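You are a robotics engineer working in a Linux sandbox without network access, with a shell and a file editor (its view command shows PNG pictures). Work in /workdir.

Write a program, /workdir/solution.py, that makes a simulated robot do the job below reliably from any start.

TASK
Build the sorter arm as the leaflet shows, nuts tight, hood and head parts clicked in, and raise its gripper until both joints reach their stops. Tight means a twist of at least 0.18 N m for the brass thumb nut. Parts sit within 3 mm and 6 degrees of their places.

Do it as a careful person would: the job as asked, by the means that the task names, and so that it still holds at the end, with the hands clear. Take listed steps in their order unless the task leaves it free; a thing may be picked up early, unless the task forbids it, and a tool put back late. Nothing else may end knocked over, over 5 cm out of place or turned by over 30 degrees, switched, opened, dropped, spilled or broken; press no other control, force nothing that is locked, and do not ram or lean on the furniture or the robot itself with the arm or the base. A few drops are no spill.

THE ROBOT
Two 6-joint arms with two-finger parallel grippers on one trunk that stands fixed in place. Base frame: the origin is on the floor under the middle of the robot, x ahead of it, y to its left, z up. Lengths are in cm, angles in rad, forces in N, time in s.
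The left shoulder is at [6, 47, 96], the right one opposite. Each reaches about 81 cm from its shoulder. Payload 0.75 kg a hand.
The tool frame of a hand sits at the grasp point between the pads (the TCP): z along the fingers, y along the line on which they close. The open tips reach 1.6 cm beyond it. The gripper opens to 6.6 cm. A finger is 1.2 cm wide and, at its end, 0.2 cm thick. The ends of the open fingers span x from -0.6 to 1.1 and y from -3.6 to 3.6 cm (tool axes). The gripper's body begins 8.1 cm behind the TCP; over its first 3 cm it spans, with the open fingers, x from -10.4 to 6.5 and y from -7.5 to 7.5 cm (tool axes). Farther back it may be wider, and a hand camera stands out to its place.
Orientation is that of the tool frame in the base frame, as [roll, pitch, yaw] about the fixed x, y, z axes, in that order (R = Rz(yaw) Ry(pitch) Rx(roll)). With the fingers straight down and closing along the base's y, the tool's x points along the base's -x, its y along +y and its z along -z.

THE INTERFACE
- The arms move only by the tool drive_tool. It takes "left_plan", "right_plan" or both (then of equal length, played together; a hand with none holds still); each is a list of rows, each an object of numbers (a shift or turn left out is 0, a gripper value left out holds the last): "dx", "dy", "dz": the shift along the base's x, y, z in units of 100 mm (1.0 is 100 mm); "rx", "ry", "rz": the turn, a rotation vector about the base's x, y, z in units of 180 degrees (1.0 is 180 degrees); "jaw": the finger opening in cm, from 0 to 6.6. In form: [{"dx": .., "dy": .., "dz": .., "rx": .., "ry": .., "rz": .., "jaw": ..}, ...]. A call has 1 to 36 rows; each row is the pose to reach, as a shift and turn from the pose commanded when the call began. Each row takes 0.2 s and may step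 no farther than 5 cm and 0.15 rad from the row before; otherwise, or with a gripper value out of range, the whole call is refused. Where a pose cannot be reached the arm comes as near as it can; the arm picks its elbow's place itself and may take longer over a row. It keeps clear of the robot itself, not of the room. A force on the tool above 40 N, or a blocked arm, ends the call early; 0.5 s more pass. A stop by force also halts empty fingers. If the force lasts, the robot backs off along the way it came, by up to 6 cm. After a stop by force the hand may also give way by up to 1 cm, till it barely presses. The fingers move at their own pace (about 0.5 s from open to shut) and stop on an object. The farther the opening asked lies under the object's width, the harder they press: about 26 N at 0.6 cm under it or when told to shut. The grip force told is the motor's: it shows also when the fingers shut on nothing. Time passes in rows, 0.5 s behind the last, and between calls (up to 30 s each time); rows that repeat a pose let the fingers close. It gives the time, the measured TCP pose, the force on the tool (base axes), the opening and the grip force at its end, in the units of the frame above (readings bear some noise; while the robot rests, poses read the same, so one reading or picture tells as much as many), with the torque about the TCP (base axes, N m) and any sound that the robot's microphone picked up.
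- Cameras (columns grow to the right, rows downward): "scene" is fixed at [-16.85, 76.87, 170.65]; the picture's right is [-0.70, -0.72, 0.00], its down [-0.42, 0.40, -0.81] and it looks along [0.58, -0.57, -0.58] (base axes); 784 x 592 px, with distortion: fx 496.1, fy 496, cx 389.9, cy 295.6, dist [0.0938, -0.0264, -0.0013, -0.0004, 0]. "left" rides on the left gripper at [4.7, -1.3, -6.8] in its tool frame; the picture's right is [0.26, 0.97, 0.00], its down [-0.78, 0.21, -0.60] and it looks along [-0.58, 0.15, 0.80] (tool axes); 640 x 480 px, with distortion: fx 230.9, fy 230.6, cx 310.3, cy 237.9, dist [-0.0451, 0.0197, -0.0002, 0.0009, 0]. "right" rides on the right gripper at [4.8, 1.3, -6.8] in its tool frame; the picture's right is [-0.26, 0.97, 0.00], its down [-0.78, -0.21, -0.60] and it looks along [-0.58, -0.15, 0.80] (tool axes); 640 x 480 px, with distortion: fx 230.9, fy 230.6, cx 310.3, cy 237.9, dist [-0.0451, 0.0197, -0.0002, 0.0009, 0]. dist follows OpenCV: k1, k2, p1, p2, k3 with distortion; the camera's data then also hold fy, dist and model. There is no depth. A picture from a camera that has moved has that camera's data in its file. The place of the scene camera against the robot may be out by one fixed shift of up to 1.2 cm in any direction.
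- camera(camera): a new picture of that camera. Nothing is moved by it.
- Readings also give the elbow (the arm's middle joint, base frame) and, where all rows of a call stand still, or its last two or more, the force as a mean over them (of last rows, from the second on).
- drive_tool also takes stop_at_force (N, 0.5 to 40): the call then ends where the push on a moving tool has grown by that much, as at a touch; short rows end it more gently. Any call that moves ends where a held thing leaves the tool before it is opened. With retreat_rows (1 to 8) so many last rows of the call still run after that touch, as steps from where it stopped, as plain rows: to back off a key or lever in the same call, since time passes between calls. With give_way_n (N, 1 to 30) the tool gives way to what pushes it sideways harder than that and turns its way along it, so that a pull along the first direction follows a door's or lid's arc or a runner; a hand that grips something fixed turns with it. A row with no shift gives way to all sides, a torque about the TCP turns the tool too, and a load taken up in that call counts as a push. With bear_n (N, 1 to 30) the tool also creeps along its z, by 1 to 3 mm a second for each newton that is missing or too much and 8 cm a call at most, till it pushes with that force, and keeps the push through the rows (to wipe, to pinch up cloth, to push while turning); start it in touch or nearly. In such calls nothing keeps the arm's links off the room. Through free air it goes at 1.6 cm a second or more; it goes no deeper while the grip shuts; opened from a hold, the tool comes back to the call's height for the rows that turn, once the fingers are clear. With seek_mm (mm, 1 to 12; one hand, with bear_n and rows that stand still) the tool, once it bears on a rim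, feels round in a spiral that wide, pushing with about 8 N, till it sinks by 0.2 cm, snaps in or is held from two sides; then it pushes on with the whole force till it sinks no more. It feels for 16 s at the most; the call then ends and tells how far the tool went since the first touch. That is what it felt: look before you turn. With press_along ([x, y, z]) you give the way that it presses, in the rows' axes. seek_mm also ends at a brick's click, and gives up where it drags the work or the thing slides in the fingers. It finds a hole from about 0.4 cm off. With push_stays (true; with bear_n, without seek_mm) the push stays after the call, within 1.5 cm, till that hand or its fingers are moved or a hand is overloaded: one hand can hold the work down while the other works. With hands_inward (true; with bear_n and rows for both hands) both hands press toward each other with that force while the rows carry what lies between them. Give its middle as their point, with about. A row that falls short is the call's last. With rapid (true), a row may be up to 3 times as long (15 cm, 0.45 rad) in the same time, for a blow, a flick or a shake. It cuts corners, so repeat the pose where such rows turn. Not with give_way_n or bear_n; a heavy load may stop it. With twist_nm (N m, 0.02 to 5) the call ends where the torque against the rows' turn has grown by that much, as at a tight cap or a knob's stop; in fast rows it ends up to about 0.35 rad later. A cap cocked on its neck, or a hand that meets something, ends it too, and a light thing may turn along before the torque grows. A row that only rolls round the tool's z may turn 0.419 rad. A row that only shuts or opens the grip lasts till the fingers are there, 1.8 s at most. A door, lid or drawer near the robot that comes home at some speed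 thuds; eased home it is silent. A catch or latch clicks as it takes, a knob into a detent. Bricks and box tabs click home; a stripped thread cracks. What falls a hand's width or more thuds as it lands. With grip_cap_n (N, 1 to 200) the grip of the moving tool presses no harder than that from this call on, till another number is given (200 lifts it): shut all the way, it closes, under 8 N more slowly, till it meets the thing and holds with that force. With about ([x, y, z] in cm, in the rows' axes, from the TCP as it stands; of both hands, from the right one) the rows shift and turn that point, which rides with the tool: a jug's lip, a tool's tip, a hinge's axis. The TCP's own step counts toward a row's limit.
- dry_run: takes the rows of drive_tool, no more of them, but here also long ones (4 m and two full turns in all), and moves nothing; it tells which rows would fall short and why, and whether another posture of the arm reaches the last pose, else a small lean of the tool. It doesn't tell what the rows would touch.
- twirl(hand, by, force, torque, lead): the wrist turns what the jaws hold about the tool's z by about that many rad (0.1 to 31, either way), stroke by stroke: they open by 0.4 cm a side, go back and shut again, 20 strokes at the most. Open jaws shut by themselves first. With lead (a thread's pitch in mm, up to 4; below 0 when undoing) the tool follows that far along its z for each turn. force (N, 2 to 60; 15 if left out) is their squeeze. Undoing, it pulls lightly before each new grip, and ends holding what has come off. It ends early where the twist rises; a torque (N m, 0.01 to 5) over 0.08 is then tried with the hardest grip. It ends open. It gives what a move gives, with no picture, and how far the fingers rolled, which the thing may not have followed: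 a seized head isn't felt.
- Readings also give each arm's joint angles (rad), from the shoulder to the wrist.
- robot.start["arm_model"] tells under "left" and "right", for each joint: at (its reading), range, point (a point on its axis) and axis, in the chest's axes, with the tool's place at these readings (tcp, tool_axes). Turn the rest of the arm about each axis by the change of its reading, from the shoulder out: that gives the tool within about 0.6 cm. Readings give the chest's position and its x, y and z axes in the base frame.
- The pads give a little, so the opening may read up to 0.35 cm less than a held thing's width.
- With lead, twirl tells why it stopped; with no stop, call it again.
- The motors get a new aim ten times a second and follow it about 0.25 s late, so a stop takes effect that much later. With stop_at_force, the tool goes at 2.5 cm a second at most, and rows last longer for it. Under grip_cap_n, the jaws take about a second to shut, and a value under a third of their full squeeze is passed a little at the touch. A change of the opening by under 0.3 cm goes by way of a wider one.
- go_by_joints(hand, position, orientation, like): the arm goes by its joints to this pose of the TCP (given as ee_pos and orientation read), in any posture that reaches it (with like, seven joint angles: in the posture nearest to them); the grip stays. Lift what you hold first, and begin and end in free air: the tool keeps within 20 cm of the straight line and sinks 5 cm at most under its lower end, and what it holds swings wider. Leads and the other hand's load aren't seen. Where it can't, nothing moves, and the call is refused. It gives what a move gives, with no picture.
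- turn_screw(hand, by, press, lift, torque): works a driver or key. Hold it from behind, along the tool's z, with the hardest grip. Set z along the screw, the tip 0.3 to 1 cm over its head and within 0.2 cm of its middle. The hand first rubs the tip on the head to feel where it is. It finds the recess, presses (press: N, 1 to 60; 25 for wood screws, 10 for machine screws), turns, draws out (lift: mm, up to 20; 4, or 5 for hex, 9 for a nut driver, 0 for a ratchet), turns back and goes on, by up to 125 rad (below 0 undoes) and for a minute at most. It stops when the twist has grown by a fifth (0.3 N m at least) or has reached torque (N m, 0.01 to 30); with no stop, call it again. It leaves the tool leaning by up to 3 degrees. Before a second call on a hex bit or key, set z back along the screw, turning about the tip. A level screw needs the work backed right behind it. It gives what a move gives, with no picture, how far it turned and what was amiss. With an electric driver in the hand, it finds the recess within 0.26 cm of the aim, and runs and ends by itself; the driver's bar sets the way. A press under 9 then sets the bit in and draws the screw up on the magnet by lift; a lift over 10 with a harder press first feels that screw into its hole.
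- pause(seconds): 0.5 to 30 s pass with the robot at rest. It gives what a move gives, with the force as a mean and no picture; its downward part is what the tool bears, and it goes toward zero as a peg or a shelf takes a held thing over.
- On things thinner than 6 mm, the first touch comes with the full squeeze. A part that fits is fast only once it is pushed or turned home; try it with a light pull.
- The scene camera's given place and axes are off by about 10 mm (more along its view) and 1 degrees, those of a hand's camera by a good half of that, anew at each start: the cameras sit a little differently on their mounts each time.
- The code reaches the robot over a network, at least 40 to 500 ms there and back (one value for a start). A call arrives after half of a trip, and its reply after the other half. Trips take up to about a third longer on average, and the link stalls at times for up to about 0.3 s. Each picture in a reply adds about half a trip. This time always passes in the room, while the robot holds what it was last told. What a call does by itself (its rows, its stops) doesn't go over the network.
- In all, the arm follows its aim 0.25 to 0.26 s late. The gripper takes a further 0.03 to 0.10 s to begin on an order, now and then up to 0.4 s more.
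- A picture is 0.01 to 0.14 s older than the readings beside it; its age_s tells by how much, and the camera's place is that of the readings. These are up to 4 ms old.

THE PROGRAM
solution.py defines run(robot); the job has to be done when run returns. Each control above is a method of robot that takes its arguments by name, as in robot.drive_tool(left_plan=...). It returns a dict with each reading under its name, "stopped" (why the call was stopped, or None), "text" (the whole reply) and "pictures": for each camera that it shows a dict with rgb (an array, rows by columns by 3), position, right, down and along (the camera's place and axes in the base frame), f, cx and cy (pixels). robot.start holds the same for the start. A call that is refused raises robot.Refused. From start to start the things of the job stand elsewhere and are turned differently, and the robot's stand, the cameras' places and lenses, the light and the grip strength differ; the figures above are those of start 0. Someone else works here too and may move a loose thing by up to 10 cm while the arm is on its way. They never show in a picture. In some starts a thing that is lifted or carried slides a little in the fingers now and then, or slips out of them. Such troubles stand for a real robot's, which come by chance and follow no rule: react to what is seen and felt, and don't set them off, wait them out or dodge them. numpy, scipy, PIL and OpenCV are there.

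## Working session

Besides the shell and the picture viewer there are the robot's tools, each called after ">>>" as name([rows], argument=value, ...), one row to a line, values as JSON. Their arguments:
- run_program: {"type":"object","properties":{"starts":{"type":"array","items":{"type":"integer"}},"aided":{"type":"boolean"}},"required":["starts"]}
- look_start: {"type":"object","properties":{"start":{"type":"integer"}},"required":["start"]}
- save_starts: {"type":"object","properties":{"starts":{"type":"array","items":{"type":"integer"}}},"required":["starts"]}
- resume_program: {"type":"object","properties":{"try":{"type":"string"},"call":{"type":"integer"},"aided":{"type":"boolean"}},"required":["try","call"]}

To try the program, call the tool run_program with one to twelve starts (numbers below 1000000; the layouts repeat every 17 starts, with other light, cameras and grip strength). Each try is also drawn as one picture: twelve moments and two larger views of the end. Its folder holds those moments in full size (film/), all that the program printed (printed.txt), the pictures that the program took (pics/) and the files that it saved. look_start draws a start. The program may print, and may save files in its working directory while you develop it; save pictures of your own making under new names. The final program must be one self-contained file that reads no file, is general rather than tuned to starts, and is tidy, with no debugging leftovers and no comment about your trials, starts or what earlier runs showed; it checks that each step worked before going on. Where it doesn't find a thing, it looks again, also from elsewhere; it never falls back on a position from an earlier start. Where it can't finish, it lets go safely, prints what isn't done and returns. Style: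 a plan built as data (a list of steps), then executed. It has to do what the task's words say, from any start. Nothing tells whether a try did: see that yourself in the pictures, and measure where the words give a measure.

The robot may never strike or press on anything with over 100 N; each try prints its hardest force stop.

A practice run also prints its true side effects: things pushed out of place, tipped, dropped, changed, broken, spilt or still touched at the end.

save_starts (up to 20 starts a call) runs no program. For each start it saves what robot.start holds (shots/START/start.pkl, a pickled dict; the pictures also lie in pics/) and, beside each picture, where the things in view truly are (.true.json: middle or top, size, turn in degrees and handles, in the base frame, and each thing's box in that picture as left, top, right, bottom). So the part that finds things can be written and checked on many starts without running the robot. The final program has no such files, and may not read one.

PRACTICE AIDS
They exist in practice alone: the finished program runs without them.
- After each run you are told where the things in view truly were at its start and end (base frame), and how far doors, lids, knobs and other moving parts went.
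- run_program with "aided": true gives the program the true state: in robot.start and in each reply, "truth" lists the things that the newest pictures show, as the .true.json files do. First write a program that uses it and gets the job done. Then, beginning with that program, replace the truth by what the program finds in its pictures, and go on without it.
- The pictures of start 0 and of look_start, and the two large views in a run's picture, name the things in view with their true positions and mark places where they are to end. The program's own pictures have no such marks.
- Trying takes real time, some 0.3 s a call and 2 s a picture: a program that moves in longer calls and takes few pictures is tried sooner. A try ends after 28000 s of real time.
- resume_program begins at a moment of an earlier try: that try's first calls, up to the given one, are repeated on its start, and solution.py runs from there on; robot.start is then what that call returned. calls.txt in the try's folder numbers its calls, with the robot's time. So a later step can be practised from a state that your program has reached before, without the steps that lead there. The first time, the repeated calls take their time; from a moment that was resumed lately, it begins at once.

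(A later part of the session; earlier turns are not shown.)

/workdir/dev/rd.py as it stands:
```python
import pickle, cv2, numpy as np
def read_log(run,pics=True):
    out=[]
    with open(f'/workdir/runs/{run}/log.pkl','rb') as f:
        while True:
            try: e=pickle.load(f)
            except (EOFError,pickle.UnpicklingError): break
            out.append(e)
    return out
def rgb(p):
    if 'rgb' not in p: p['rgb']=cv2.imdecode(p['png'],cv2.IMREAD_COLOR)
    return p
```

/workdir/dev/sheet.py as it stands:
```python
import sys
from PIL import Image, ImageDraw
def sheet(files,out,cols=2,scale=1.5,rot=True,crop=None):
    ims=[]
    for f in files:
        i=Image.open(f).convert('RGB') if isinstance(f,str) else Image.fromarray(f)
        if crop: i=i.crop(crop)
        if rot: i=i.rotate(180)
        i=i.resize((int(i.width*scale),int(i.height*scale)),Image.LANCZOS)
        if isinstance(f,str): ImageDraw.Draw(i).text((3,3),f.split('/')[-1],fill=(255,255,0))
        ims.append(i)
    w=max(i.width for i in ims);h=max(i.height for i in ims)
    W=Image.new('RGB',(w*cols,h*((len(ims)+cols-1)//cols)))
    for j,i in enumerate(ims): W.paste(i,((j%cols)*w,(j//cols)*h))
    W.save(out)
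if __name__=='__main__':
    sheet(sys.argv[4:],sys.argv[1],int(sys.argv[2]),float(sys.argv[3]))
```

>>> run_program(starts=[108,109,110,111,112,113,114,115,116,136,141,151], aided=true)

```text
start 108: the program ran to its end; ended at 1057 s after 623 calls; force stops 0; side effects: none; picture: runs/024_start108/film.png
truly, at the start (base frame, cm): sorter arm base middle [41.5, 11.0, 81.4], turned -90.0 degrees; large servo middle [36.7, 50.3, 76.6], turned -91.0 degrees; servo strap middle [44.0, 48.0, 76.5], turned -91.0 degrees; large servo middle [38.5, 36.1, 76.6], turned 10.0 degrees; servo strap middle [49.0, 47.9, 76.5], turned -91.0 degrees; turret servo middle [38.9, -15.6, 78.4], turned -178.0 degrees; servo board middle [32.5, -35.9, 76.6], turned -88.0 degrees; battery pack middle [34.2, -23.6, 76.4], turned -91.0 degrees; brass thumb nut middle [42.4, 58.0, 75.9], turned -31.0 degrees; brass thumb nut middle [36.3, 43.4, 76.1], turned 148.0 degrees; board hood middle [46.5, -25.8, 76.9], turned -91.0 degrees; wrist servo middle [33.2, -15.0, 77.0], turned 47.0 degrees; wrist camera middle [37.1, -44.3, 77.2], turned -132.0 degrees; claw gripper middle [52.7, -41.6, 76.1], turned 38.0 degrees; upper arm middle [42.5, 15.2, 89.7], turned to -0.0 degrees (shut 0.0, open 30.0); forearm middle [42.5, 3.2, 87.8], turned to -0.0 degrees (shut 0.0, open 25.0)
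truly, at the end (base frame, cm): sorter arm base middle [41.4, 11.1, 81.4], turned -90.0 degrees; large servo middle [47.1, 19.9, 83.5], turned 90.0 degrees; servo strap middle [48.0, 19.9, 85.1], turned -90.0 degrees; large servo middle [37.5, 19.8, 83.5], turned -90.0 degrees; servo strap middle [36.5, 19.8, 85.1], turned -90.0 degrees; turret servo middle [41.2, 26.4, 80.1], turned -89.0 degrees; servo board middle [35.4, 8.8, 78.8], turned -90.0 degrees; battery pack middle [35.4, -0.7, 78.1], turned -90.0 degrees; brass thumb nut middle [36.5, 25.0, 86.1], turned -47.0 degrees; brass thumb nut middle [48.1, 25.1, 86.1], turned -117.0 degrees; board hood middle [35.4, 8.8, 78.6], turned -90.0 degrees; wrist servo middle [42.4, 3.7, 101.2], turned -89.0 degrees; wrist camera middle [42.4, 2.6, 103.9], turned -89.0 degrees; claw gripper middle [42.5, -1.2, 107.4], turned -89.0 degrees; upper arm middle [42.3, 17.8, 91.5], turned to 30.0 degrees (shut 0.0, open 30.0); grey servo tray middle [41.4, 44.0, 75.6], turned -91.0 degrees
truly, parts that move: upper arm turns from 0 (shut) to 30 (open) degrees: -0 at the start, -0 to 30 on the way, 30 at the end; forearm turns from 0 (shut) to 25 (open) degrees: -0 at the start, -0 to 25 on the way, 25 at the end; controller power button slides from 0 (shut) to 2 (open) mm: -0 at the start, -0 to -0 on the way, -0 at the end
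thumb nut 1 on its stud: the thumb nut lies tilted
thumb nut 2 on its stud: the thumb nut slipped out of the fingers
servo board on its pins: the fingers did not close on the servo board
servo board on its pins: the right arm fell short

start 109: the program ran to its end; ended at 1749 s after 858 calls; force stops 0; side effects: none; picture: runs/024_start109/film.png
truly, at the start (base frame, cm): sorter arm base middle [41.5, 6.1, 81.4], turned -90.0 degrees; large servo middle [34.3, 49.0, 76.6], turned -121.0 degrees; servo strap middle [43.6, 47.8, 76.5], turned -95.0 degrees; large servo middle [34.5, 39.6, 76.6], turned 85.0 degrees; servo strap middle [48.5, 47.3, 76.5], turned -95.0 degrees; turret servo middle [38.3, -20.0, 78.4], turned -10.0 degrees; servo board middle [41.6, -44.3, 75.8], turned 7.0 degrees; battery pack middle [34.6, -28.1, 76.4], turned -89.0 degrees; brass thumb nut middle [39.9, 37.8, 76.1], turned 83.0 degrees; brass thumb nut middle [47.1, 31.9, 76.2], turned 105.0 degrees; board hood middle [46.6, -27.1, 76.9], turned 48.0 degrees; wrist servo middle [49.9, -18.9, 77.0], turned -179.0 degrees; wrist camera middle [48.2, -50.4, 77.2], turned 165.0 degrees; claw gripper middle [36.3, -37.2, 76.5], turned 151.0 degrees; upper arm middle [42.5, 10.2, 89.7], turned to -0.0 degrees (shut 0.0, open 30.0); forearm middle [42.5, -1.8, 87.8], turned to -0.0 degrees (shut 0.0, open 25.0)
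truly, at the end (base frame, cm): sorter arm base middle [41.6, 6.2, 81.4], turned -90.0 degrees; large servo middle [37.7, 14.9, 83.5], turned -90.0 degrees; servo strap middle [48.4, 15.0, 85.1], turned -90.0 degrees; large servo middle [47.3, 14.9, 83.5], turned 90.0 degrees; servo strap middle [36.7, 14.9, 85.1], turned -90.0 degrees; turret servo middle [41.6, 21.4, 80.1], turned -90.0 degrees; servo board middle [35.5, 4.0, 78.8], turned -90.0 degrees; battery pack middle [35.5, -5.5, 78.1], turned -90.0 degrees; brass thumb nut middle [36.8, 20.1, 86.1], turned 167.0 degrees; brass thumb nut middle [48.4, 20.1, 86.1], turned -179.0 degrees; board hood middle [35.6, 4.0, 78.6], turned 89.0 degrees; wrist servo middle [42.5, -1.2, 101.2], turned -91.0 degrees; wrist camera middle [42.5, -2.4, 103.9], turned -90.0 degrees; claw gripper middle [42.5, -6.1, 107.4], turned -91.0 degrees; grey servo tray middle [40.5, 44.4, 75.6], turned -95.0 degrees; upper arm middle [42.6, 12.9, 91.5], turned to 30.0 degrees (shut 0.0, open 30.0)
truly, parts that move: upper arm turns from 0 (shut) to 30 (open) degrees: -0 at the start, -0 to 30 on the way, 30 at the end; forearm turns from 0 (shut) to 25 (open) degrees: -0 at the start, -0 to 25 on the way, 25 at the end; controller power button slides from 0 (shut) to 2 (open) mm: -0 at the start, -0 to -0 on the way, -0 at the end
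claw in its place: the claw is not where it was

start 110: the program ran to its end; ended at 2122 s after 973 calls; force stops 1, the hardest at 44 N; side effects: none; picture: runs/024_start110/film.png
truly, at the start (base frame, cm): sorter arm base middle [46.5, 11.1, 81.4], turned -90.0 degrees; large servo middle [43.4, 49.4, 76.6], turned -100.0 degrees; servo strap middle [49.1, 49.5, 76.5], turned -90.0 degrees; large servo middle [40.9, 40.5, 76.6], turned 90.0 degrees; servo strap middle [54.1, 49.5, 76.5], turned -90.0 degrees; turret servo middle [48.0, -15.8, 78.4], turned -105.0 degrees; servo board middle [52.2, -33.3, 76.2], turned -22.0 degrees; battery pack middle [39.1, -21.2, 76.4], turned -104.0 degrees; brass thumb nut middle [34.7, 42.0, 75.7], turned 123.0 degrees; brass thumb nut middle [47.5, 40.4, 76.1], turned 12.0 degrees; board hood middle [52.3, -25.5, 76.9], turned -90.0 degrees; wrist servo middle [41.3, -42.4, 76.6], turned 27.0 degrees; wrist camera middle [46.0, -41.9, 77.2], turned -40.0 degrees; claw gripper middle [40.4, -35.5, 76.5], turned -177.0 degrees; upper arm middle [47.5, 15.2, 89.7], turned to -0.0 degrees (shut 0.0, open 30.0); forearm middle [47.5, 3.2, 87.8], turned to -0.0 degrees (shut 0.0, open 25.0)
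truly, at the end (base frame, cm): sorter arm base middle [46.4, 11.2, 81.4], turned -89.0 degrees; large servo middle [52.2, 20.0, 83.5], turned 91.0 degrees; servo strap middle [53.2, 20.0, 85.1], turned -89.0 degrees; large servo middle [42.5, 19.8, 83.5], turned -90.0 degrees; servo strap middle [41.6, 19.8, 85.1], turned -89.0 degrees; turret servo middle [46.3, 26.4, 80.1], turned -89.0 degrees; servo board middle [40.5, 8.9, 78.8], turned -89.0 degrees; battery pack middle [40.6, -0.6, 78.1], turned -89.0 degrees; brass thumb nut middle [41.5, 25.1, 86.1], turned -157.0 degrees; brass thumb nut middle [53.1, 25.2, 86.1], turned 91.0 degrees; board hood middle [40.4, 8.8, 78.6], turned -90.0 degrees; wrist servo middle [47.5, 0.6, 86.4], turned -89.0 degrees; wrist camera middle [46.0, -41.9, 77.2], turned -40.0 degrees; forearm middle [47.5, 3.3, 87.8], turned to -0.0 degrees (shut 0.0, open 25.0); upper arm middle [47.4, 15.3, 89.7], turned to -0.0 degrees (shut 0.0, open 30.0); cross screwdriver middle [61.5, -10.0, 76.5], turned -82.0 degrees
truly, parts that move: upper arm turns from 0 (shut) to 30 (open) degrees: -0 at the start, -0 to -0 on the way, -0 at the end; forearm turns from 0 (shut) to 25 (open) degrees: -0 at the start, -0 to 0.2 on the way, -0 at the end; controller power button slides from 0 (shut) to 2 (open) mm: -0 at the start, -0 to -0 on the way, -0 at the end
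hood in its place: the hood does not go into its place
hood in its place: the hood does not go into its place
wrist servo clicked in: the wrist servo does not click in
wrist servo clicked in: the wrist servo does not click in
wrist servo clicked in: the wrist servo does not click in
wrist servo clicked in: the wrist servo does not click in
wrist servo clicked in: the wrist servo does not click in
wrist servo clicked in: the wrist servo does not click in
wrist servo clicked in: the wrist servo does not click in
wrist servo clicked in: the wrist servo does not click in

start 111: the program ran to its end; ended at 1260 s after 697 calls; force stops 0; side effects: none; picture: runs/024_start111/film.png
truly, at the start (base frame, cm): sorter arm base middle [41.5, 1.0, 81.4], turned -90.0 degrees; large servo middle [36.9, 39.9, 76.6], turned 76.0 degrees; servo strap middle [44.1, 39.5, 76.5], turned -90.0 degrees; large servo middle [34.6, 30.4, 76.6], turned -176.0 degrees; turret servo middle [36.5, -25.0, 78.4], turned -90.0 degrees; servo board middle [44.0, -24.0, 77.0], turned -37.0 degrees; battery pack middle [37.2, -33.1, 76.4], turned -15.0 degrees; brass thumb nut middle [27.5, -0.9, 75.7], turned -146.0 degrees; brass thumb nut middle [29.6, 36.4, 75.7], turned 99.0 degrees; board hood middle [47.3, -35.5, 76.9], turned -90.0 degrees; wrist servo middle [42.2, -52.1, 76.6], turned 132.0 degrees; wrist camera middle [48.1, -56.1, 77.2], turned 95.0 degrees; claw gripper middle [38.7, -42.6, 76.5], turned -90.0 degrees; forearm middle [42.5, -6.8, 87.8], turned to -0.0 degrees (shut 0.0, open 25.0); upper arm middle [42.5, 5.2, 89.7], turned to -0.0 degrees (shut 0.0, open 30.0); cream head tray middle [41.5, -34.5, 75.6], turned -90.0 degrees
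truly, at the end (base frame, cm): sorter arm base middle [41.5, 1.1, 81.4], turned -90.0 degrees; large servo middle [37.7, 9.8, 83.5], turned -90.0 degrees; servo strap middle [36.6, 9.8, 85.1], turned 90.0 degrees; servo board middle [35.5, -1.1, 78.8], turned -90.0 degrees; battery pack middle [35.5, -10.7, 78.1], turned 90.0 degrees; board hood middle [35.5, -1.2, 78.6], turned -90.0 degrees; grey servo tray middle [41.5, 35.5, 75.6], turned -90.0 degrees; cream head tray middle [41.5, -34.5, 75.6], turned -90.0 degrees; upper arm middle [42.5, 7.8, 91.5], turned to 30.0 degrees (shut 0.0, open 30.0); forearm middle [42.5, -3.6, 99.8], turned to 25.0 degrees (shut 0.0, open 25.0); yellow bolt middle [56.5, -34.0, 76.8], turned -78.0 degrees; yellow nut middle [56.5, -34.0, 76.4], turned -78.0 degrees
truly, parts that move: forearm turns from 0 (shut) to 25 (open) degrees: -0 at the start, -0 to 25 on the way, 25 at the end; upper arm turns from 0 (shut) to 30 (open) degrees: -0 at the start, -0 to 30 on the way, 30 at the end; controller power button slides from 0 (shut) to 2 (open) mm: -0 at the start, -0 to -0 on the way, -0 at the end

start 112: the program ran to its end; ended at 4342 s after 2565 calls; force stops 0; side effects: none; picture: runs/024_start112/film.png
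truly, at the start (base frame, cm): sorter arm base middle [46.5, 6.0, 81.4], turned -90.0 degrees; large servo middle [40.0, 46.3, 76.6], turned -88.0 degrees; servo strap middle [47.4, 44.4, 76.5], turned -88.0 degrees; large servo middle [38.4, 33.1, 76.6], turned 145.0 degrees; servo strap middle [52.4, 44.5, 76.5], turned -88.0 degrees; turret servo middle [49.7, -28.6, 78.4], turned 118.0 degrees; servo board middle [52.0, -21.3, 77.0], turned -90.0 degrees; battery pack middle [39.9, -28.5, 76.4], turned -90.0 degrees; brass thumb nut middle [46.8, 32.4, 76.1], turned -88.0 degrees; brass thumb nut middle [53.4, 30.8, 76.1], turned -134.0 degrees; board hood middle [43.2, -38.1, 76.9], turned 31.0 degrees; wrist servo middle [33.7, -37.0, 76.6], turned 3.0 degrees; wrist camera middle [33.2, -29.5, 77.2], turned -171.0 degrees; claw gripper middle [55.3, -49.0, 76.1], turned -29.0 degrees; upper arm middle [47.5, 10.2, 89.7], turned to -0.0 degrees (shut 0.0, open 30.0); forearm middle [47.5, -1.8, 87.8], turned to -0.0 degrees (shut 0.0, open 25.0)
truly, at the end (base frame, cm): sorter arm base middle [46.5, 6.2, 81.4], turned -90.0 degrees; large servo middle [52.3, 14.9, 83.5], turned 90.0 degrees; servo strap middle [53.4, 14.9, 85.1], turned 90.0 degrees; large servo middle [42.8, 14.9, 83.5], turned -90.0 degrees; servo strap middle [41.8, 14.9, 85.1], turned 90.0 degrees; turret servo middle [46.5, 21.4, 80.1], turned -90.0 degrees; servo board middle [40.6, 4.0, 78.8], turned -90.0 degrees; battery pack middle [40.5, -5.5, 78.1], turned -90.0 degrees; brass thumb nut middle [53.3, 20.1, 86.1], turned -13.0 degrees; brass thumb nut middle [41.7, 20.1, 86.1], turned -60.0 degrees; board hood middle [40.5, 3.9, 78.6], turned -91.0 degrees; wrist servo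 middle [47.5, -1.2, 101.2], turned -90.0 degrees; wrist camera middle [47.5, -2.4, 103.9], turned -90.0 degrees; claw gripper middle [47.5, -6.1, 107.4], turned -90.0 degrees; grey servo tray middle [45.0, 40.3, 75.6], turned -88.0 degrees; upper arm middle [47.5, 12.9, 91.5], turned to 30.0 degrees (shut 0.0, open 30.0)
truly, parts that move: upper arm turns from 0 (shut) to 30 (open) degrees: -0 at the start, -0 to 30 on the way, 30 at the end; forearm turns from 0 (shut) to 25 (open) degrees: -0 at the start, -0 to 25 on the way, 25 at the end; controller power button slides from 0 (shut) to 2 (open) mm: -0 at the start, -0 to -0 on the way, -0 at the end
thumb nut 2 tight: the nut does not get tight
thumb nut 2 tight: the nut does not get tight
thumb nut 2 tight: the nut does not get tight

start 113: the program ran to its end; ended at 1135 s after 609 calls; force stops 1, the hardest at 40 N; side effects: arm nut1 is still touched; picture: runs/024_start113/film.png
truly, at the start (base frame, cm): sorter arm base middle [51.5, 1.1, 81.4], turned -90.0 degrees; large servo middle [46.7, 41.7, 76.6], turned -90.0 degrees; servo strap middle [54.1, 39.5, 76.5], turned -90.0 degrees; large servo middle [45.9, 32.0, 76.6], turned 166.0 degrees; servo strap middle [59.1, 39.5, 76.5], turned -90.0 degrees; turret servo middle [47.5, -21.8, 78.4], turned -90.0 degrees; servo board middle [56.5, -24.0, 77.0], turned -91.0 degrees; battery pack middle [44.3, -31.0, 76.4], turned -91.0 degrees; brass thumb nut middle [53.1, 27.5, 76.1], turned -90.0 degrees; brass thumb nut middle [49.4, 53.8, 75.7], turned 68.0 degrees; board hood middle [49.7, -55.6, 76.5], turned -102.0 degrees; wrist servo middle [55.3, -34.0, 77.0], turned 104.0 degrees; wrist camera middle [56.9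, -50.9, 77.2], turned 104.0 degrees; claw gripper middle [48.0, -40.1, 76.5], turned -91.0 degrees; upper arm middle [52.5, 5.2, 89.7], turned to -0.0 degrees (shut 0.0, open 30.0); forearm middle [52.5, -6.8, 87.8], turned to -0.0 degrees (shut 0.0, open 25.0)
truly, at the end (base frame, cm): sorter arm base middle [51.3, 1.6, 81.4], turned -89.0 degrees; large servo middle [56.9, 10.5, 83.5], turned 91.0 degrees; servo strap middle [56.2, 10.7, 85.1], turned -110.0 degrees; large servo middle [47.4, 10.3, 83.5], turned -89.0 degrees; servo strap middle [46.4, 10.2, 85.1], turned 91.0 degrees; turret servo middle [51.1, 17.0, 80.1], turned -89.0 degrees; servo board middle [56.5, -24.0, 77.0], turned -91.0 degrees; battery pack middle [45.5, -10.2, 78.1], turned -89.0 degrees; brass thumb nut middle [57.9, 15.7, 86.1], turned 168.0 degrees; board hood middle [49.7, -55.6, 76.5], turned -102.0 degrees; wrist servo middle [55.3, -34.0, 77.0], turned 104.0 degrees; wrist camera middle [56.9, -50.9, 77.2], turned 104.0 degrees; claw gripper middle [48.0, -40.1, 76.5], turned -91.0 degrees; upper arm middle [52.3, 5.8, 89.7], turned to -0.0 degrees (shut 0.0, open 30.0); vented controller lid middle [70.9, 22.8, 78.4], turned -61.0 degrees; black controller box middle [71.6, 23.1, 76.6], turned -69.0 degrees
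truly, parts that move: upper arm turns from 0 (shut) to 30 (open) degrees: -0 at the start, -0 to -0 on the way, -0 at the end; forearm turns from 0 (shut) to 25 (open) degrees: -0 at the start, -0 to -0 on the way, -0 at the end; controller power button slides from 0 (shut) to 2 (open) mm: -0 at the start, -0 to -0 on the way, -0 at the end
thumb nut 1 tight: the thumb nut is not seen on its stud
thumb nut 1 tight: the base is not where it was
thumb nut 1 tight: the thumb nut does not go into its place
thumb nut 1 tight: the thumb nut does not go into its place
thumb nut 1 tight: the thumb nut does not go into its place
thumb nut 1 tight: the left arm does not reach
thumb nut 1 tight: the left arm does not reach
thumb nut 1 tight: stopped in row 6 (left hand): the force on the tool passed its limit at 40 N (the readings are from after the stop); the commanded pose is now the measured one

start 114: the program did not end by itself; ended at 154 s after 61 calls; force stops 0; side effects: none; picture: runs/024_start114/film.png
truly, at the start (base frame, cm): sorter arm base middle [41.5, -4.0, 81.4], turned -90.0 degrees; large servo middle [37.6, 39.0, 76.6], turned -57.0 degrees; servo strap middle [44.1, 34.5, 76.5], turned -90.0 degrees; large servo middle [35.9, 25.5, 76.6], turned 90.0 degrees; servo strap middle [49.1, 34.5, 76.5], turned -90.0 degrees; turret servo middle [41.8, -25.1, 78.0], turned 88.0 degrees; servo board middle [30.5, -46.8, 76.8], turned -136.0 degrees; battery pack middle [33.8, -36.4, 76.4], turned -120.0 degrees; brass thumb nut middle [28.7, 34.4, 75.7], turned -74.0 degrees; brass thumb nut middle [48.8, 19.8, 76.1], turned -12.0 degrees; board hood middle [46.8, -42.0, 76.9], turned -178.0 degrees; wrist servo middle [40.1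, -57.8, 76.6], turned 95.0 degrees; wrist camera middle [43.2, -47.7, 77.6], turned -74.0 degrees; claw gripper middle [37.8, -47.5, 76.5], turned -90.0 degrees; upper arm middle [42.5, 0.2, 89.7], turned to -0.0 degrees (shut 0.0, open 30.0); forearm middle [42.5, -11.8, 87.8], turned to -0.0 degrees (shut 0.0, open 25.0)
truly, at the end (base frame, cm): sorter arm base middle [41.5, -4.0, 81.4], turned -90.0 degrees; large servo middle [37.6, 39.0, 76.6], turned -57.0 degrees; servo strap middle [44.1, 34.5, 76.5], turned -90.0 degrees; large servo middle [35.9, 25.5, 76.6], turned 90.0 degrees; servo strap middle [49.1, 34.5, 76.5], turned -90.0 degrees; turret servo middle [39.5, -23.4, 77.6], turned 93.0 degrees; servo board middle [30.5, -46.8, 76.8], turned -136.0 degrees; battery pack middle [33.8, -36.4, 76.4], turned -120.0 degrees; brass thumb nut middle [28.7, 34.4, 75.7], turned -74.0 degrees; brass thumb nut middle [48.8, 19.8, 76.1], turned -12.0 degrees; board hood middle [46.8, -42.0, 76.9], turned -178.0 degrees; wrist servo middle [40.1, -57.8, 76.6], turned 95.0 degrees; wrist camera middle [43.2, -47.7, 77.6], turned -74.0 degrees; claw gripper middle [37.8, -47.5, 76.5], turned -90.0 degrees; cream head tray middle [40.7, -39.5, 75.6], turned -90.0 degrees; yellow bolt middle [56.5, -39.0, 76.8], turned -78.0 degrees
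truly, parts that move: upper arm turns from 0 (shut) to 30 (open) degrees: -0 at the start, -0 to -0 on the way, -0 at the end; forearm turns from 0 (shut) to 25 (open) degrees: -0 at the start, -0 to -0 on the way, -0 at the end
turret servo in its pocket: the turret servo slipped out of the fingers

start 115: the program ran to its end; ended at 1619 s after 763 calls; force stops 0; side effects: none; picture: runs/024_start115/film.png
truly, at the start (base frame, cm): sorter arm base middle [41.5, 11.1, 81.4], turned -90.0 degrees; large servo middle [34.6, 51.1, 76.6], turned 70.0 degrees; servo strap middle [43.7, 49.8, 76.5], turned -95.0 degrees; large servo middle [34.8, 41.5, 76.6], turned 85.0 degrees; servo strap middle [48.7, 49.4, 76.5], turned -95.0 degrees; turret servo middle [37.0, -14.2, 78.4], turned -161.0 degrees; servo board middle [43.4, -13.7, 77.0], turned -121.0 degrees; battery pack middle [34.2, -23.5, 76.4], turned -89.0 degrees; brass thumb nut middle [28.7, 14.5, 75.7], turned 164.0 degrees; brass thumb nut middle [37.5, 34.6, 76.2], turned 46.0 degrees; board hood middle [46.6, -25.3, 76.9], turned -89.0 degrees; wrist servo middle [45.3, -42.9, 76.6], turned 130.0 degrees; wrist camera middle [47.9, -35.5, 77.6], turned -177.0 degrees; claw gripper middle [39.0, -34.9, 76.5], turned -13.0 degrees; forearm middle [42.5, 3.2, 87.8], turned to -0.0 degrees (shut 0.0, open 25.0); upper arm middle [42.5, 15.2, 89.7], turned to -0.0 degrees (shut 0.0, open 30.0)
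truly, at the end (base frame, cm): sorter arm base middle [41.2, 11.1, 81.4], turned -89.0 degrees; large servo middle [37.3, 19.7, 83.5], turned -89.0 degrees; servo strap middle [36.3, 19.8, 85.1], turned -89.0 degrees; large servo middle [46.8, 19.9, 83.5], turned 91.0 degrees; servo strap middle [47.9, 20.0, 85.1], turned -89.0 degrees; turret servo middle [41.0, 26.3, 80.1], turned -89.0 degrees; servo board middle [35.3, 8.7, 78.8], turned -89.0 degrees; battery pack middle [35.4, -0.7, 78.1], turned -89.0 degrees; brass thumb nut middle [36.2, 25.0, 86.1], turned -173.0 degrees; brass thumb nut middle [47.8, 25.2, 86.1], turned -128.0 degrees; board hood middle [35.3, 8.7, 78.6], turned -90.0 degrees; wrist servo middle [42.3, 3.7, 101.2], turned -88.0 degrees; wrist camera middle [42.4, 2.6, 103.9], turned -89.0 degrees; claw gripper middle [42.5, -1.2, 107.4], turned -88.0 degrees; upper arm middle [42.1, 17.8, 91.5], turned to 30.0 degrees (shut 0.0, open 30.0); grey servo tray middle [40.8, 46.0, 75.6], turned -95.0 degrees
truly, parts that move: forearm turns from 0 (shut) to 25 (open) degrees: -0 at the start, -0 to 25 on the way, 25 at the end; upper arm turns from 0 (shut) to 30 (open) degrees: -0 at the start, -0 to 30 on the way, 30 at the end; controller power button slides from 0 (shut) to 2 (open) mm: -0 at the start, -0 to -0 on the way, -0 at the end
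thumb nut 1 on its stud: the thumb nut lies tilted
hood in its place: the hood does not go into its place
hood in its place: the hood does not go into its place

start 116: the program ran to its end; ended at 1221 s after 389 calls; force stops 0; side effects: arm slew on the floor; picture: runs/024_start116/film.png
truly, at the start (base frame, cm): sorter arm base middle [41.5, 11.1, 81.4], turned -90.0 degrees; large servo middle [39.0, 47.9, 76.6], turned 91.0 degrees; servo strap middle [44.2, 50.4, 76.5], turned -90.0 degrees; large servo middle [37.3, 37.2, 76.6], turned -89.0 degrees; servo strap middle [49.2, 50.4, 76.5], turned -90.0 degrees; turret servo middle [45.2, -34.4, 78.4], turned -177.0 degrees; servo board middle [34.4, -13.5, 76.5], turned 1.0 degrees; battery pack middle [44.4, -43.7, 76.0], turned 172.0 degrees; brass thumb nut middle [43.3, 35.2, 76.1], turned 127.0 degrees; brass thumb nut middle [33.6, 46.4, 76.1], turned 6.0 degrees; board hood middle [47.3, -25.5, 76.9], turned -90.0 degrees; wrist servo middle [28.9, -20.4, 76.6], turned 103.0 degrees; wrist camera middle [29.8, -32.3, 77.2], turned 3.0 degrees; claw gripper middle [31.8, -26.5, 76.5], turned 166.0 degrees; forearm middle [42.5, 3.2, 87.8], turned to -0.0 degrees (shut 0.0, open 25.0); upper arm middle [42.5, 15.2, 89.7], turned to -0.0 degrees (shut 0.0, open 30.0)
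truly, at the end (base frame, cm): sorter arm base middle [41.5, 11.1, 81.4], turned -90.0 degrees; large servo middle [39.0, 47.9, 76.6], turned 91.0 degrees; servo strap middle [44.2, 50.4, 76.5], turned -90.0 degrees; large servo middle [37.3, 37.2, 76.6], turned -89.0 degrees; servo strap middle [49.2, 50.4, 76.5], turned -90.0 degrees; servo board middle [34.4, -13.5, 76.5], turned 1.0 degrees; battery pack middle [44.4, -43.7, 76.0], turned 172.0 degrees; brass thumb nut middle [43.3, 35.2, 76.1], turned 127.0 degrees; board hood middle [47.3, -25.5, 76.9], turned -90.0 degrees; wrist servo middle [28.9, -20.4, 76.6], turned 103.0 degrees; wrist camera middle [29.8, -32.3, 77.2], turned 3.0 degrees; claw gripper middle [31.8, -26.5, 76.5], turned 166.0 degrees; cream head tray middle [41.5, -24.5, 75.6], turned -90.0 degrees; big silver bolt middle [60.0, -30.0, 77.1], turned -78.0 degrees; big silver nut middle [60.0, -30.0, 76.5], turned -78.0 degrees; yellow bolt middle [56.5, -24.0, 76.8], turned -78.0 degrees
truly, parts that move: forearm turns from 0 (shut) to 25 (open) degrees: -0 at the start, -0 to -0 on the way, -0 at the end; upper arm turns from 0 (shut) to 30 (open) degrees: -0 at the start, -0 to -0 on the way, -0 at the end
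turret servo in its pocket: the turret servo slipped out of the fingers
turret servo in its pocket: stopped in row 1 (left hand): the held thing left the tool; the commanded pose is now the measured one
turret servo in its pocket: the turret servo is not to be seen
turret servo in its pocket: the turret servo is not to be seen
turret servo in its pocket: the turret servo is not to be seen
turret servo in its pocket: the turret servo is not to be seen
turret servo in its pocket: the turret servo is not to be seen
turret servo in its pocket: the turret servo is not to be seen

start 136: the program ran to its end; ended at 1513 s after 744 calls; force stops 0; side effects: none; picture: runs/024_start136/film.png
truly, at the start (base frame, cm): sorter arm base middle [51.5, 11.1, 81.4], turned -90.0 degrees; large servo middle [45.1, 55.2, 76.6], turned 104.0 degrees; large servo middle [45.8, 37.2, 76.6], turned 84.0 degrees; servo strap middle [59.1, 49.5, 76.5], turned -90.0 degrees; turret servo middle [46.5, -15.0, 78.4], turned -90.0 degrees; servo board middle [58.9, -39.1, 76.5], turned 91.0 degrees; battery pack middle [47.6, -21.9, 76.4], turned 89.0 degrees; brass thumb nut middle [54.2, 36.1, 76.1], turned -117.0 degrees; board hood middle [57.3, -25.5, 76.9], turned -90.0 degrees; wrist servo middle [43.1, -42.4, 76.6], turned -125.0 degrees; wrist camera middle [53.3, -32.9, 77.6], turned -11.0 degrees; claw gripper middle [44.5, -33.9, 76.5], turned -95.0 degrees; upper arm middle [52.5, 15.2, 89.7], turned to -0.0 degrees (shut 0.0, open 30.0); forearm middle [52.5, 3.2, 87.8], turned to -0.0 degrees (shut 0.0, open 25.0); cream head tray middle [51.5, -24.5, 75.6], turned -90.0 degrees; grey servo tray middle [51.5, 45.5, 75.6], turned -90.0 degrees
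truly, at the end (base frame, cm): sorter arm base middle [51.3, 11.2, 81.4], turned -89.0 degrees; large servo middle [47.4, 19.9, 83.5], turned -89.0 degrees; servo strap middle [58.1, 20.0, 85.1], turned -89.0 degrees; large servo middle [57.0, 20.0, 83.5], turned 91.0 degrees; servo strap middle [46.4, 19.9, 85.1], turned -90.0 degrees; servo board middle [45.4, 8.9, 78.8], turned -89.0 degrees; battery pack middle [45.5, -0.6, 78.1], turned 91.0 degrees; board hood middle [45.3, 8.9, 78.6], turned -90.0 degrees; upper arm middle [52.2, 17.9, 91.5], turned to 30.0 degrees (shut 0.0, open 30.0); grey servo tray middle [51.5, 45.5, 75.6], turned -90.0 degrees; cream head tray middle [51.5, -24.5, 75.6], turned -90.0 degrees; forearm middle [52.4, 6.5, 99.8], turned to 25.0 degrees (shut 0.0, open 25.0)
truly, parts that move: upper arm turns from 0 (shut) to 30 (open) degrees: -0 at the start, -0 to 30 on the way, 30 at the end; forearm turns from 0 (shut) to 25 (open) degrees: -0 at the start, -0 to 25 on the way, 25 at the end; controller power button slides from 0 (shut) to 2 (open) mm: -0 at the start, -0 to -0 on the way, -0 at the end
servo board on its pins: the servo board lies tilted

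start 141: the program ran to its end; ended at 1208 s after 724 calls; force stops 0; side effects: none; picture: runs/024_start141/film.png
truly, at the start (base frame, cm): sorter arm base middle [51.5, 1.0, 81.4], turned -90.0 degrees; large servo middle [43.9, 43.9, 76.6], turned 150.0 degrees; servo strap middle [53.0, 41.6, 76.5], turned -91.0 degrees; large servo middle [44.8, 32.6, 76.6], turned 89.0 degrees; servo strap middle [58.0, 41.5, 76.5], turned -91.0 degrees; turret servo middle [45.2, -30.1, 78.4], turned 11.0 degrees; servo board middle [55.5, -25.4, 77.0], turned 148.0 degrees; battery pack middle [43.7, -54.3, 76.0], turned -20.0 degrees; brass thumb nut middle [46.6, 26.0, 76.2], turned -34.0 degrees; brass thumb nut middle [38.8, 18.3, 75.7], turned 110.0 degrees; board hood middle [54.1, -34.5, 76.9], turned 116.0 degrees; wrist servo middle [39.4, -25.5, 76.6], turned -84.0 degrees; wrist camera middle [42.7, -43.0, 77.6], turned -109.0 degrees; claw gripper middle [44.4, -37.6, 76.5], turned 178.0 degrees; upper arm middle [52.5, 5.2, 89.7], turned to -0.0 degrees (shut 0.0, open 30.0); forearm middle [52.5, -6.8, 87.8], turned to -0.0 degrees (shut 0.0, open 25.0)
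truly, at the end (base frame, cm): sorter arm base middle [51.4, 1.3, 81.4], turned -89.0 degrees; large servo middle [57.0, 10.1, 83.5], turned 91.0 degrees; servo strap middle [58.1, 10.0, 85.1], turned 91.0 degrees; large servo middle [47.4, 9.9, 83.5], turned -89.0 degrees; servo strap middle [46.5, 9.9, 85.1], turned 91.0 degrees; turret servo middle [51.2, 16.6, 80.1], turned -89.0 degrees; servo board middle [45.4, -1.0, 78.8], turned -89.0 degrees; battery pack middle [45.6, -10.5, 78.1], turned 91.0 degrees; brass thumb nut middle [58.0, 15.3, 86.1], turned 114.0 degrees; brass thumb nut middle [46.4, 15.1, 86.1], turned 170.0 degrees; board hood middle [45.4, -1.1, 78.6], turned -90.0 degrees; wrist servo middle [52.5, -6.1, 101.2], turned -88.0 degrees; wrist camera middle [52.5, -7.3, 103.9], turned -88.0 degrees; claw gripper middle [52.6, -11.0, 107.4], turned -89.0 degrees; grey servo tray middle [50.4, 37.6, 75.6], turned -90.0 degrees; cream head tray middle [51.4, -34.5, 75.6], turned -90.0 degrees
truly, parts that move: upper arm turns from 0 (shut) to 30 (open) degrees: -0 at the start, -0 to 30 on the way, 30 at the end; forearm turns from 0 (shut) to 25 (open) degrees: -0 at the start, -0 to 25 on the way, 25 at the end; controller power button slides from 0 (shut) to 2 (open) mm: -0 at the start, -0 to -0 on the way, -0 at the end

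start 151: the program ran to its end; ended at 351 s after 173 calls; force stops 0; side effects: arm pack is still touched; picture: runs/024_start151/film.png
truly, at the start (base frame, cm): sorter arm base middle [35.4, 5.2, 81.4], turned 83.0 degrees; large servo middle [32.0, 41.6, 76.6], turned -112.0 degrees; servo strap middle [38.3, 43.6, 76.5], turned -89.0 degrees; large servo middle [28.5, 29.9, 76.6], turned 83.0 degrees; servo strap middle [43.3, 43.7, 76.5], turned -89.0 degrees; turret servo middle [35.4, -20.6, 78.4], turned -146.0 degrees; servo board middle [43.7, -20.3, 77.0], turned -52.0 degrees; battery pack middle [28.6, -48.0, 76.0], turned -33.0 degrees; brass thumb nut middle [33.7, 53.7, 75.9], turned -99.0 degrees; brass thumb nut middle [44.5, 29.7, 76.1], turned 41.0 degrees; board hood middle [42.3, -30.5, 76.9], turned -90.0 degrees; wrist servo middle [29.1, -23.2, 77.0], turned 134.0 degrees; wrist camera middle [35.9, -27.7, 77.6], turned -21.0 degrees; claw gripper middle [41.9, -45.0, 76.1], turned 14.0 degrees; upper arm middle [33.9, 1.2, 89.7], turned to -0.0 degrees (shut 0.0, open 30.0); forearm middle [35.4, 13.1, 87.8], turned to -0.0 degrees (shut 0.0, open 25.0)
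truly, at the end (base frame, cm): sorter arm base middle [35.4, 5.2, 81.4], turned 83.0 degrees; large servo middle [32.0, 41.6, 76.6], turned -112.0 degrees; servo strap middle [38.3, 43.6, 76.5], turned -89.0 degrees; large servo middle [28.5, 29.9, 76.6], turned 83.0 degrees; servo strap middle [43.3, 43.7, 76.5], turned -89.0 degrees; turret servo middle [33.6, -9.9, 80.1], turned 83.0 degrees; servo board middle [43.7, -20.3, 77.0], turned -52.0 degrees; battery pack middle [29.9, -52.8, 79.9], turned -43.0 degrees; brass thumb nut middle [33.7, 53.7, 75.9], turned -99.0 degrees; brass thumb nut middle [44.5, 29.7, 76.1], turned 41.0 degrees; wrist servo middle [29.1, -23.2, 77.0], turned 134.0 degrees; wrist camera middle [35.9, -27.7, 77.6], turned -21.0 degrees; claw gripper middle [41.9, -45.0, 76.1], turned 14.0 degrees; cream head tray middle [36.5, -29.5, 75.6], turned -90.0 degrees; soldering iron cord middle [58.1, -65.1, 75.7]; soldering iron middle [64.4, -56.5, 79.3], turned -90.0 degrees
truly, parts that move: upper arm turns from 0 (shut) to 30 (open) degrees: -0 at the start, -0 to -0 on the way, -0 at the end; forearm turns from 0 (shut) to 25 (open) degrees: -0 at the start, -0 to -0 on the way, -0 at the end
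battery in its bay: no free way for the right arm
battery in its bay: no free way for the right arm
battery in its bay: no free way for the right arm
battery in its bay: the battery slipped out of the fingers
battery in its bay: the battery is not where it was
battery in its bay: no free way for the right arm
battery in its bay: no free way for the right arm
battery in its bay: no free way for the right arm
```

```bash
cd /workdir; for r in 114 116; do echo == $r; head -24 runs/024_start$r/notes.txt | cut -c1-200; done; tail -20 runs/024_start114/printed.txt; cd dev; python - <<'E'
from lib import *
for run in ('024_start114','024_start116'):
  last=None
  for e in read_log(run):
    t=[ (t['centre'],t['yaw'],t['tilt']) for t in e['r'].get('truth',[]) if t['name']=='turret servo']
    if t and t!=last: print(run,e['n'],e['name'],t, e['r'].get('heard'),e['r'].get('right_finger_gap'),e['r'].get('right_gripper_force'),e['r'].get('stopped')); last=t
E
```

```text
== 114
6 MARK 1 step
22 stock 13
22 MARK 2 step
22 turret servo right 45/20 3.12 relay
27  turn 0.47 0.24 6.15 -12.37
31  at 0.44 [-0.2 0.1 -0.7|-0.2 0.0 -0.1]
31  turn 0.44 0.24 3.66 -12.74
33 TROUBLE turret servo in its pocket the turret servo slipped out of the fingers
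33 MARK 2 trouble
43 stock 12
52 stock 12
== 116
6 MARK 1 step
22 stock 13
22 MARK 2 step
22 turret servo right -0/0 2.42 relay
27  turn 0.69 0.60 56.34 38.51
30  at 0.70 [-0.0 -0.8 2.0|-0.2 0.4 0.0]
30  turn 0.70 0.62 59.88 45.43
33  held 0.78 [-0.2 0.3 -0.1|-0.1 -0.2 0.2] 0.02
35   see 0.77 0.73 [2.8 -0.6 13.7|-0.6 -0.6 0.5] T[2.4 -1.0 15.0|t1 1.0] F-1
37   see 0.74 0.72 [0.0 0.3 11.8|-0.2 -0.1 -0.1] T[0.4 0.0 13.0|t1 0.0] F0
41   touch 0.74 0.63 [-0.2 0.5 -1.6|-0.4 0.1 -0.2] T[-0.6 0.0 0.0|t0 0.0] F9
44 turret servo left -45/-3 0.49 
49  turn 0.60 0.47 41.41 13.73
51  at 0.64 [-2.4 -0.3 -1.4|-0.2 0.1 -0.3]
55  at 0.65 [-0.4 -0.1 -0.5|-0.0 -0.1 -0.0]
55  turn 0.65 0.50 55.43 20.68
57 TROUBLE turret servo in its pocket the turret servo slipped out of the fingers
57 MARK 2 trouble
59    ! stopped in row 1 (left hand): the held thing left the tool; the commanded pose is now the measured one heard=thud, thud, thud
60 TROUBLE turret servo in its pocket stopped in row 1 (left hand): the held thing left the tool; the commanded pose is now the measured one
60 MARK 2 trouble
69 stock 12
78 stock 12
87 stock 12
turret servo in its pocket: the turret servo slipped out of the fingers
024_start114 0 start [([41.8, -25.1, 78.0], 88.0, 0)] None 6.6 0.0 None
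024_start114 33 drive_tool [([39.5, -23.4, 77.6], 93.0, 60)] None 0.0 19.5 None
024_start116 0 start [([45.2, -34.4, 78.4], -177.0, 0)] None 6.59 0.2 None
024_start116 31 drive_tool [([45.2, -34.5, 78.4], -177.0, 1)] None 1.46 33.7 None
024_start116 32 drive_tool [([45.0, -34.5, 82.2], -177.0, 1)] None 1.46 32.8 None
024_start116 34 drive_tool [([35.4, -0.9, 81.6], -179.0, 1)] None 1.46 32.8 None
024_start116 36 drive_tool [([35.5, -0.7, 81.4], 180.0, 1)] None 1.46 32.8 None
024_start116 38 drive_tool [([35.5, -0.6, 80.6], 180.0, 1)] None 1.46 33.0 None
024_start116 39 drive_tool [([35.5, -0.7, 80.1], 180.0, 1)] None 1.46 32.7 None
024_start116 40 drive_tool [([35.5, -0.6, 80.1], 180.0, 0)] None 1.46 33.4 None
024_start116 57 drive_tool [([15.4, 4.6, 47.5], -46.0, 160)] None 2.1 0.0 None
024_start116 58 camera [([12.9, 4.6, 31.9], -103.0, 147)] None None None None
024_start116 59 drive_tool [([-16.3, 23.1, 2.7], 74.0, 75)] thud, thud, thud 2.1 0.0 stopped in row 1 (left hand): the held thing left the tool; the commanded pose is now the measured one
024_start116 60 go_by_joints [([-16.2, 23.1, 2.7], 74.0, 75)] None 2.1 0.1 None
```

```bash
cd /workdir; grep -h -A7 "turret servo [lr]" runs/02[24]*/notes.txt | grep "turret servo [lr]\| at \|held 0\|held 1\|slipped" | cut -c1-110 | head -90
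```

```text
22 turret servo right -0/0 0.08 
31  at 0.73 [-0.1 -0.3 0.3|-0.4 0.2 -0.0]
33 TROUBLE turret servo in its pocket the turret servo slipped out of the fingers
22 turret servo right -0/0 2.51 relay
45 turret servo left 90/-6 0.63 
53  at 0.59 [-0.2 1.2 -0.8|0.1 0.8 -0.4]
22 turret servo right -90/-20 4.45 relay
30  at 0.68 [-0.7 0.2 1.1|0.9 -0.1 0.5]
33  held 0.13 [1.8 0.2 2.5|-1.4 -6.3 0.2] 0.04
53 turret servo left -0/20 1.23 
62  at 0.36 [2.1 0.1 -0.9|-0.5 -0.3 0.4]
65  at 0.46 [1.0 0.2 -1.1|0.3 0.0 -0.6]
68  held 0.70 [5.1 0.1 -1.0|-0.9 -5.7 0.7] 0.06
22 turret servo right -90/-10 4.47 relay
31  at 0.73 [-0.9 -0.1 0.1|-0.0 0.1 0.5]
34  held 0.68 [0.3 0.0 1.4|-0.1 -0.5 -0.1] -0.01
45 turret servo left 135/-25 2.11 
54  at 0.70 [-0.3 -1.5 -1.6|0.3 -0.1 -0.0]
57  held 0.81 [0.3 -0.1 -0.5|-1.0 -0.8 -0.2] 0.01
22 turret servo right 45/30 3.50 relay
30  at 0.63 [1.5 1.0 -0.6|-0.0 0.3 0.1]
33  held 0.74 [0.0 -0.0 0.3|0.2 -0.2 0.1] 0.00
47 turret servo left 135/0 0.27 
56  at 0.65 [-0.0 0.3 -1.6|-0.3 -0.2 0.0]
59  held 0.66 [-0.3 -0.1 1.4|0.7 -0.0 -0.2] 0.02
175 turret servo left 90/0 0.30 
181  at 0.62 [-0.4 0.1 0.3|-0.2 0.2 -0.2]
184  held 0.80 [-0.5 -0.2 0.4|-0.3 0.2 -0.0] 0.02
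38 turret servo right -90/0 3.60 relay
46  at 0.67 [-1.0 0.1 -1.0|0.2 0.2 0.2]
49  held 0.67 [-1.3 0.2 0.7|2.4 2.3 1.2] 0.05
60 turret servo left -45/35 1.63 
70  at 0.43 [0.2 0.5 -0.2|0.4 -0.0 -0.7]
73  held 0.66 [0.2 -0.0 0.7|-0.2 -0.5 0.0] 0.01
22 turret servo right -0/0 2.88 relay
29  at 0.70 [-0.7 0.4 -0.4|-0.2 -0.1 0.3]
32  held 0.76 [0.3 0.1 -0.2|0.0 -0.1 -0.4] 0.02
44 turret servo left -90/-15 1.14 
52  at 0.64 [0.6 -0.5 0.1|0.5 -0.2 0.5]
55  held 0.77 [0.2 -0.1 -0.8|-0.1 0.5 -0.5] 0.04
22 turret servo right 45/40 4.69 relay
29  at 0.76 [-1.1 0.1 0.0|0.1 0.1 -0.3]
32  held 0.83 [0.7 -0.0 -0.8|-0.1 -0.7 -0.0] 0.00
48 turret servo left 135/0 0.37 
58  at 0.57 [-0.5 -0.0 0.4|-0.5 -0.0 -0.0]
61  held 0.70 [-0.5 -0.1 2.1|0.5 0.2 -0.1] 0.02
221 turret servo left 180/0 0.42 
229  at 0.59 [0.9 -1.3 -0.0|-0.1 -0.3 0.4]
232  held 0.74 [-0.2 -0.1 0.2|0.6 -0.1 -0.2] 0.03
22 turret servo right -0/0 2.48 relay
29  at 0.67 [-0.9 1.7 -0.1|-0.2 -0.0 -0.1]
32  held 0.76 [-0.2 -0.1 -0.0|0.1 -0.0 -0.1] 0.02
44 turret servo left -45/-3 0.48 
52  at 0.64 [-0.4 -1.3 -0.2|0.0 0.4 -0.1]
55  held 0.73 [0.2 0.5 -0.1|-0.5 -0.4 0.5] 0.03
22 turret servo right 180/0 3.08 relay
29  at 0.68 [0.3 -0.1 0.9|0.2 0.1 0.2]
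44 turret servo left -0/20 1.15 
52  at 0.47 [1.2 -0.5 0.6|-0.0 -0.2 0.3]
22 turret servo right -90/-10 3.36 relay
30  at 0.69 [-1.1 1.5 -1.4|0.1 -0.3 -0.6]
33  held 0.73 [0.2 -0.1 0.3|2.3 0.1 -0.1] 0.01
50 turret servo left 90/-6 0.79 
57  at 0.50 [0.3 0.9 -1.4|0.1 0.1 -0.5]
60  held 0.66 [-0.1 -0.2 -0.0|-0.0 -0.0 0.2] 0.01
38 turret servo right -90/20 3.36 relay
45  at 0.77 [-0.9 -0.1 -0.5|-0.0 -0.4 -0.1]
48  held 0.76 [0.2 0.2 0.0|0.1 0.1 0.2] 0.03
59 turret servo left -90/15 0.90 
67  at 0.66 [-0.0 0.6 1.1|-0.5 -0.2 -0.6]
70  held 0.80 [-0.6 0.1 0.6|-0.3 -0.1 -0.7] 0.00
22 turret servo right 90/0 3.43 relay
30  at 0.75 [0.8 -0.6 1.2|-0.0 0.2 -0.1]
33  held 0.78 [-0.4 -0.0 0.2|-0.0 0.1 0.2] 0.06
46 turret servo left 90/20 1.78 
54  at 0.63 [2.3 -1.8 -3.7|0.4 0.6 0.0]
58  at 0.63 [0.3 -1.1 -1.1|0.1 0.0 -0.0]
61  held 0.70 [0.8 0.2 0.5|-0.1 0.1 0.2] 0.04
22 turret servo right -90/-20 4.64 relay
30  at 0.63 [0.4 0.7 0.1|0.1 0.3 -0.0]
33  held 0.63 [-0.8 -0.7 0.5|0.3 -0.3 -0.2] 0.02
44 turret servo left 180/-25 1.56 
51  at 0.59 [0.4 0.4 1.0|0.1 0.6 0.2]
54  held 0.74 [-1.0 -0.1 0.7|0.1 -0.2 0.2] 0.01
22 turret servo right 45/20 3.12 relay
31  at 0.44 [-0.2 0.1 -0.7|-0.2 0.0 -0.1]
33 TROUBLE turret servo in its pocket the turret servo slipped out of the fingers
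22 turret servo right -0/0 2.44 relay
29  at 0.69 [-0.2 0.4 0.0|0.2 -0.1 -0.2]
32  held 0.77 [-0.0 0.3 0.1|-0.1 -0.1 0.0] 0.03
```

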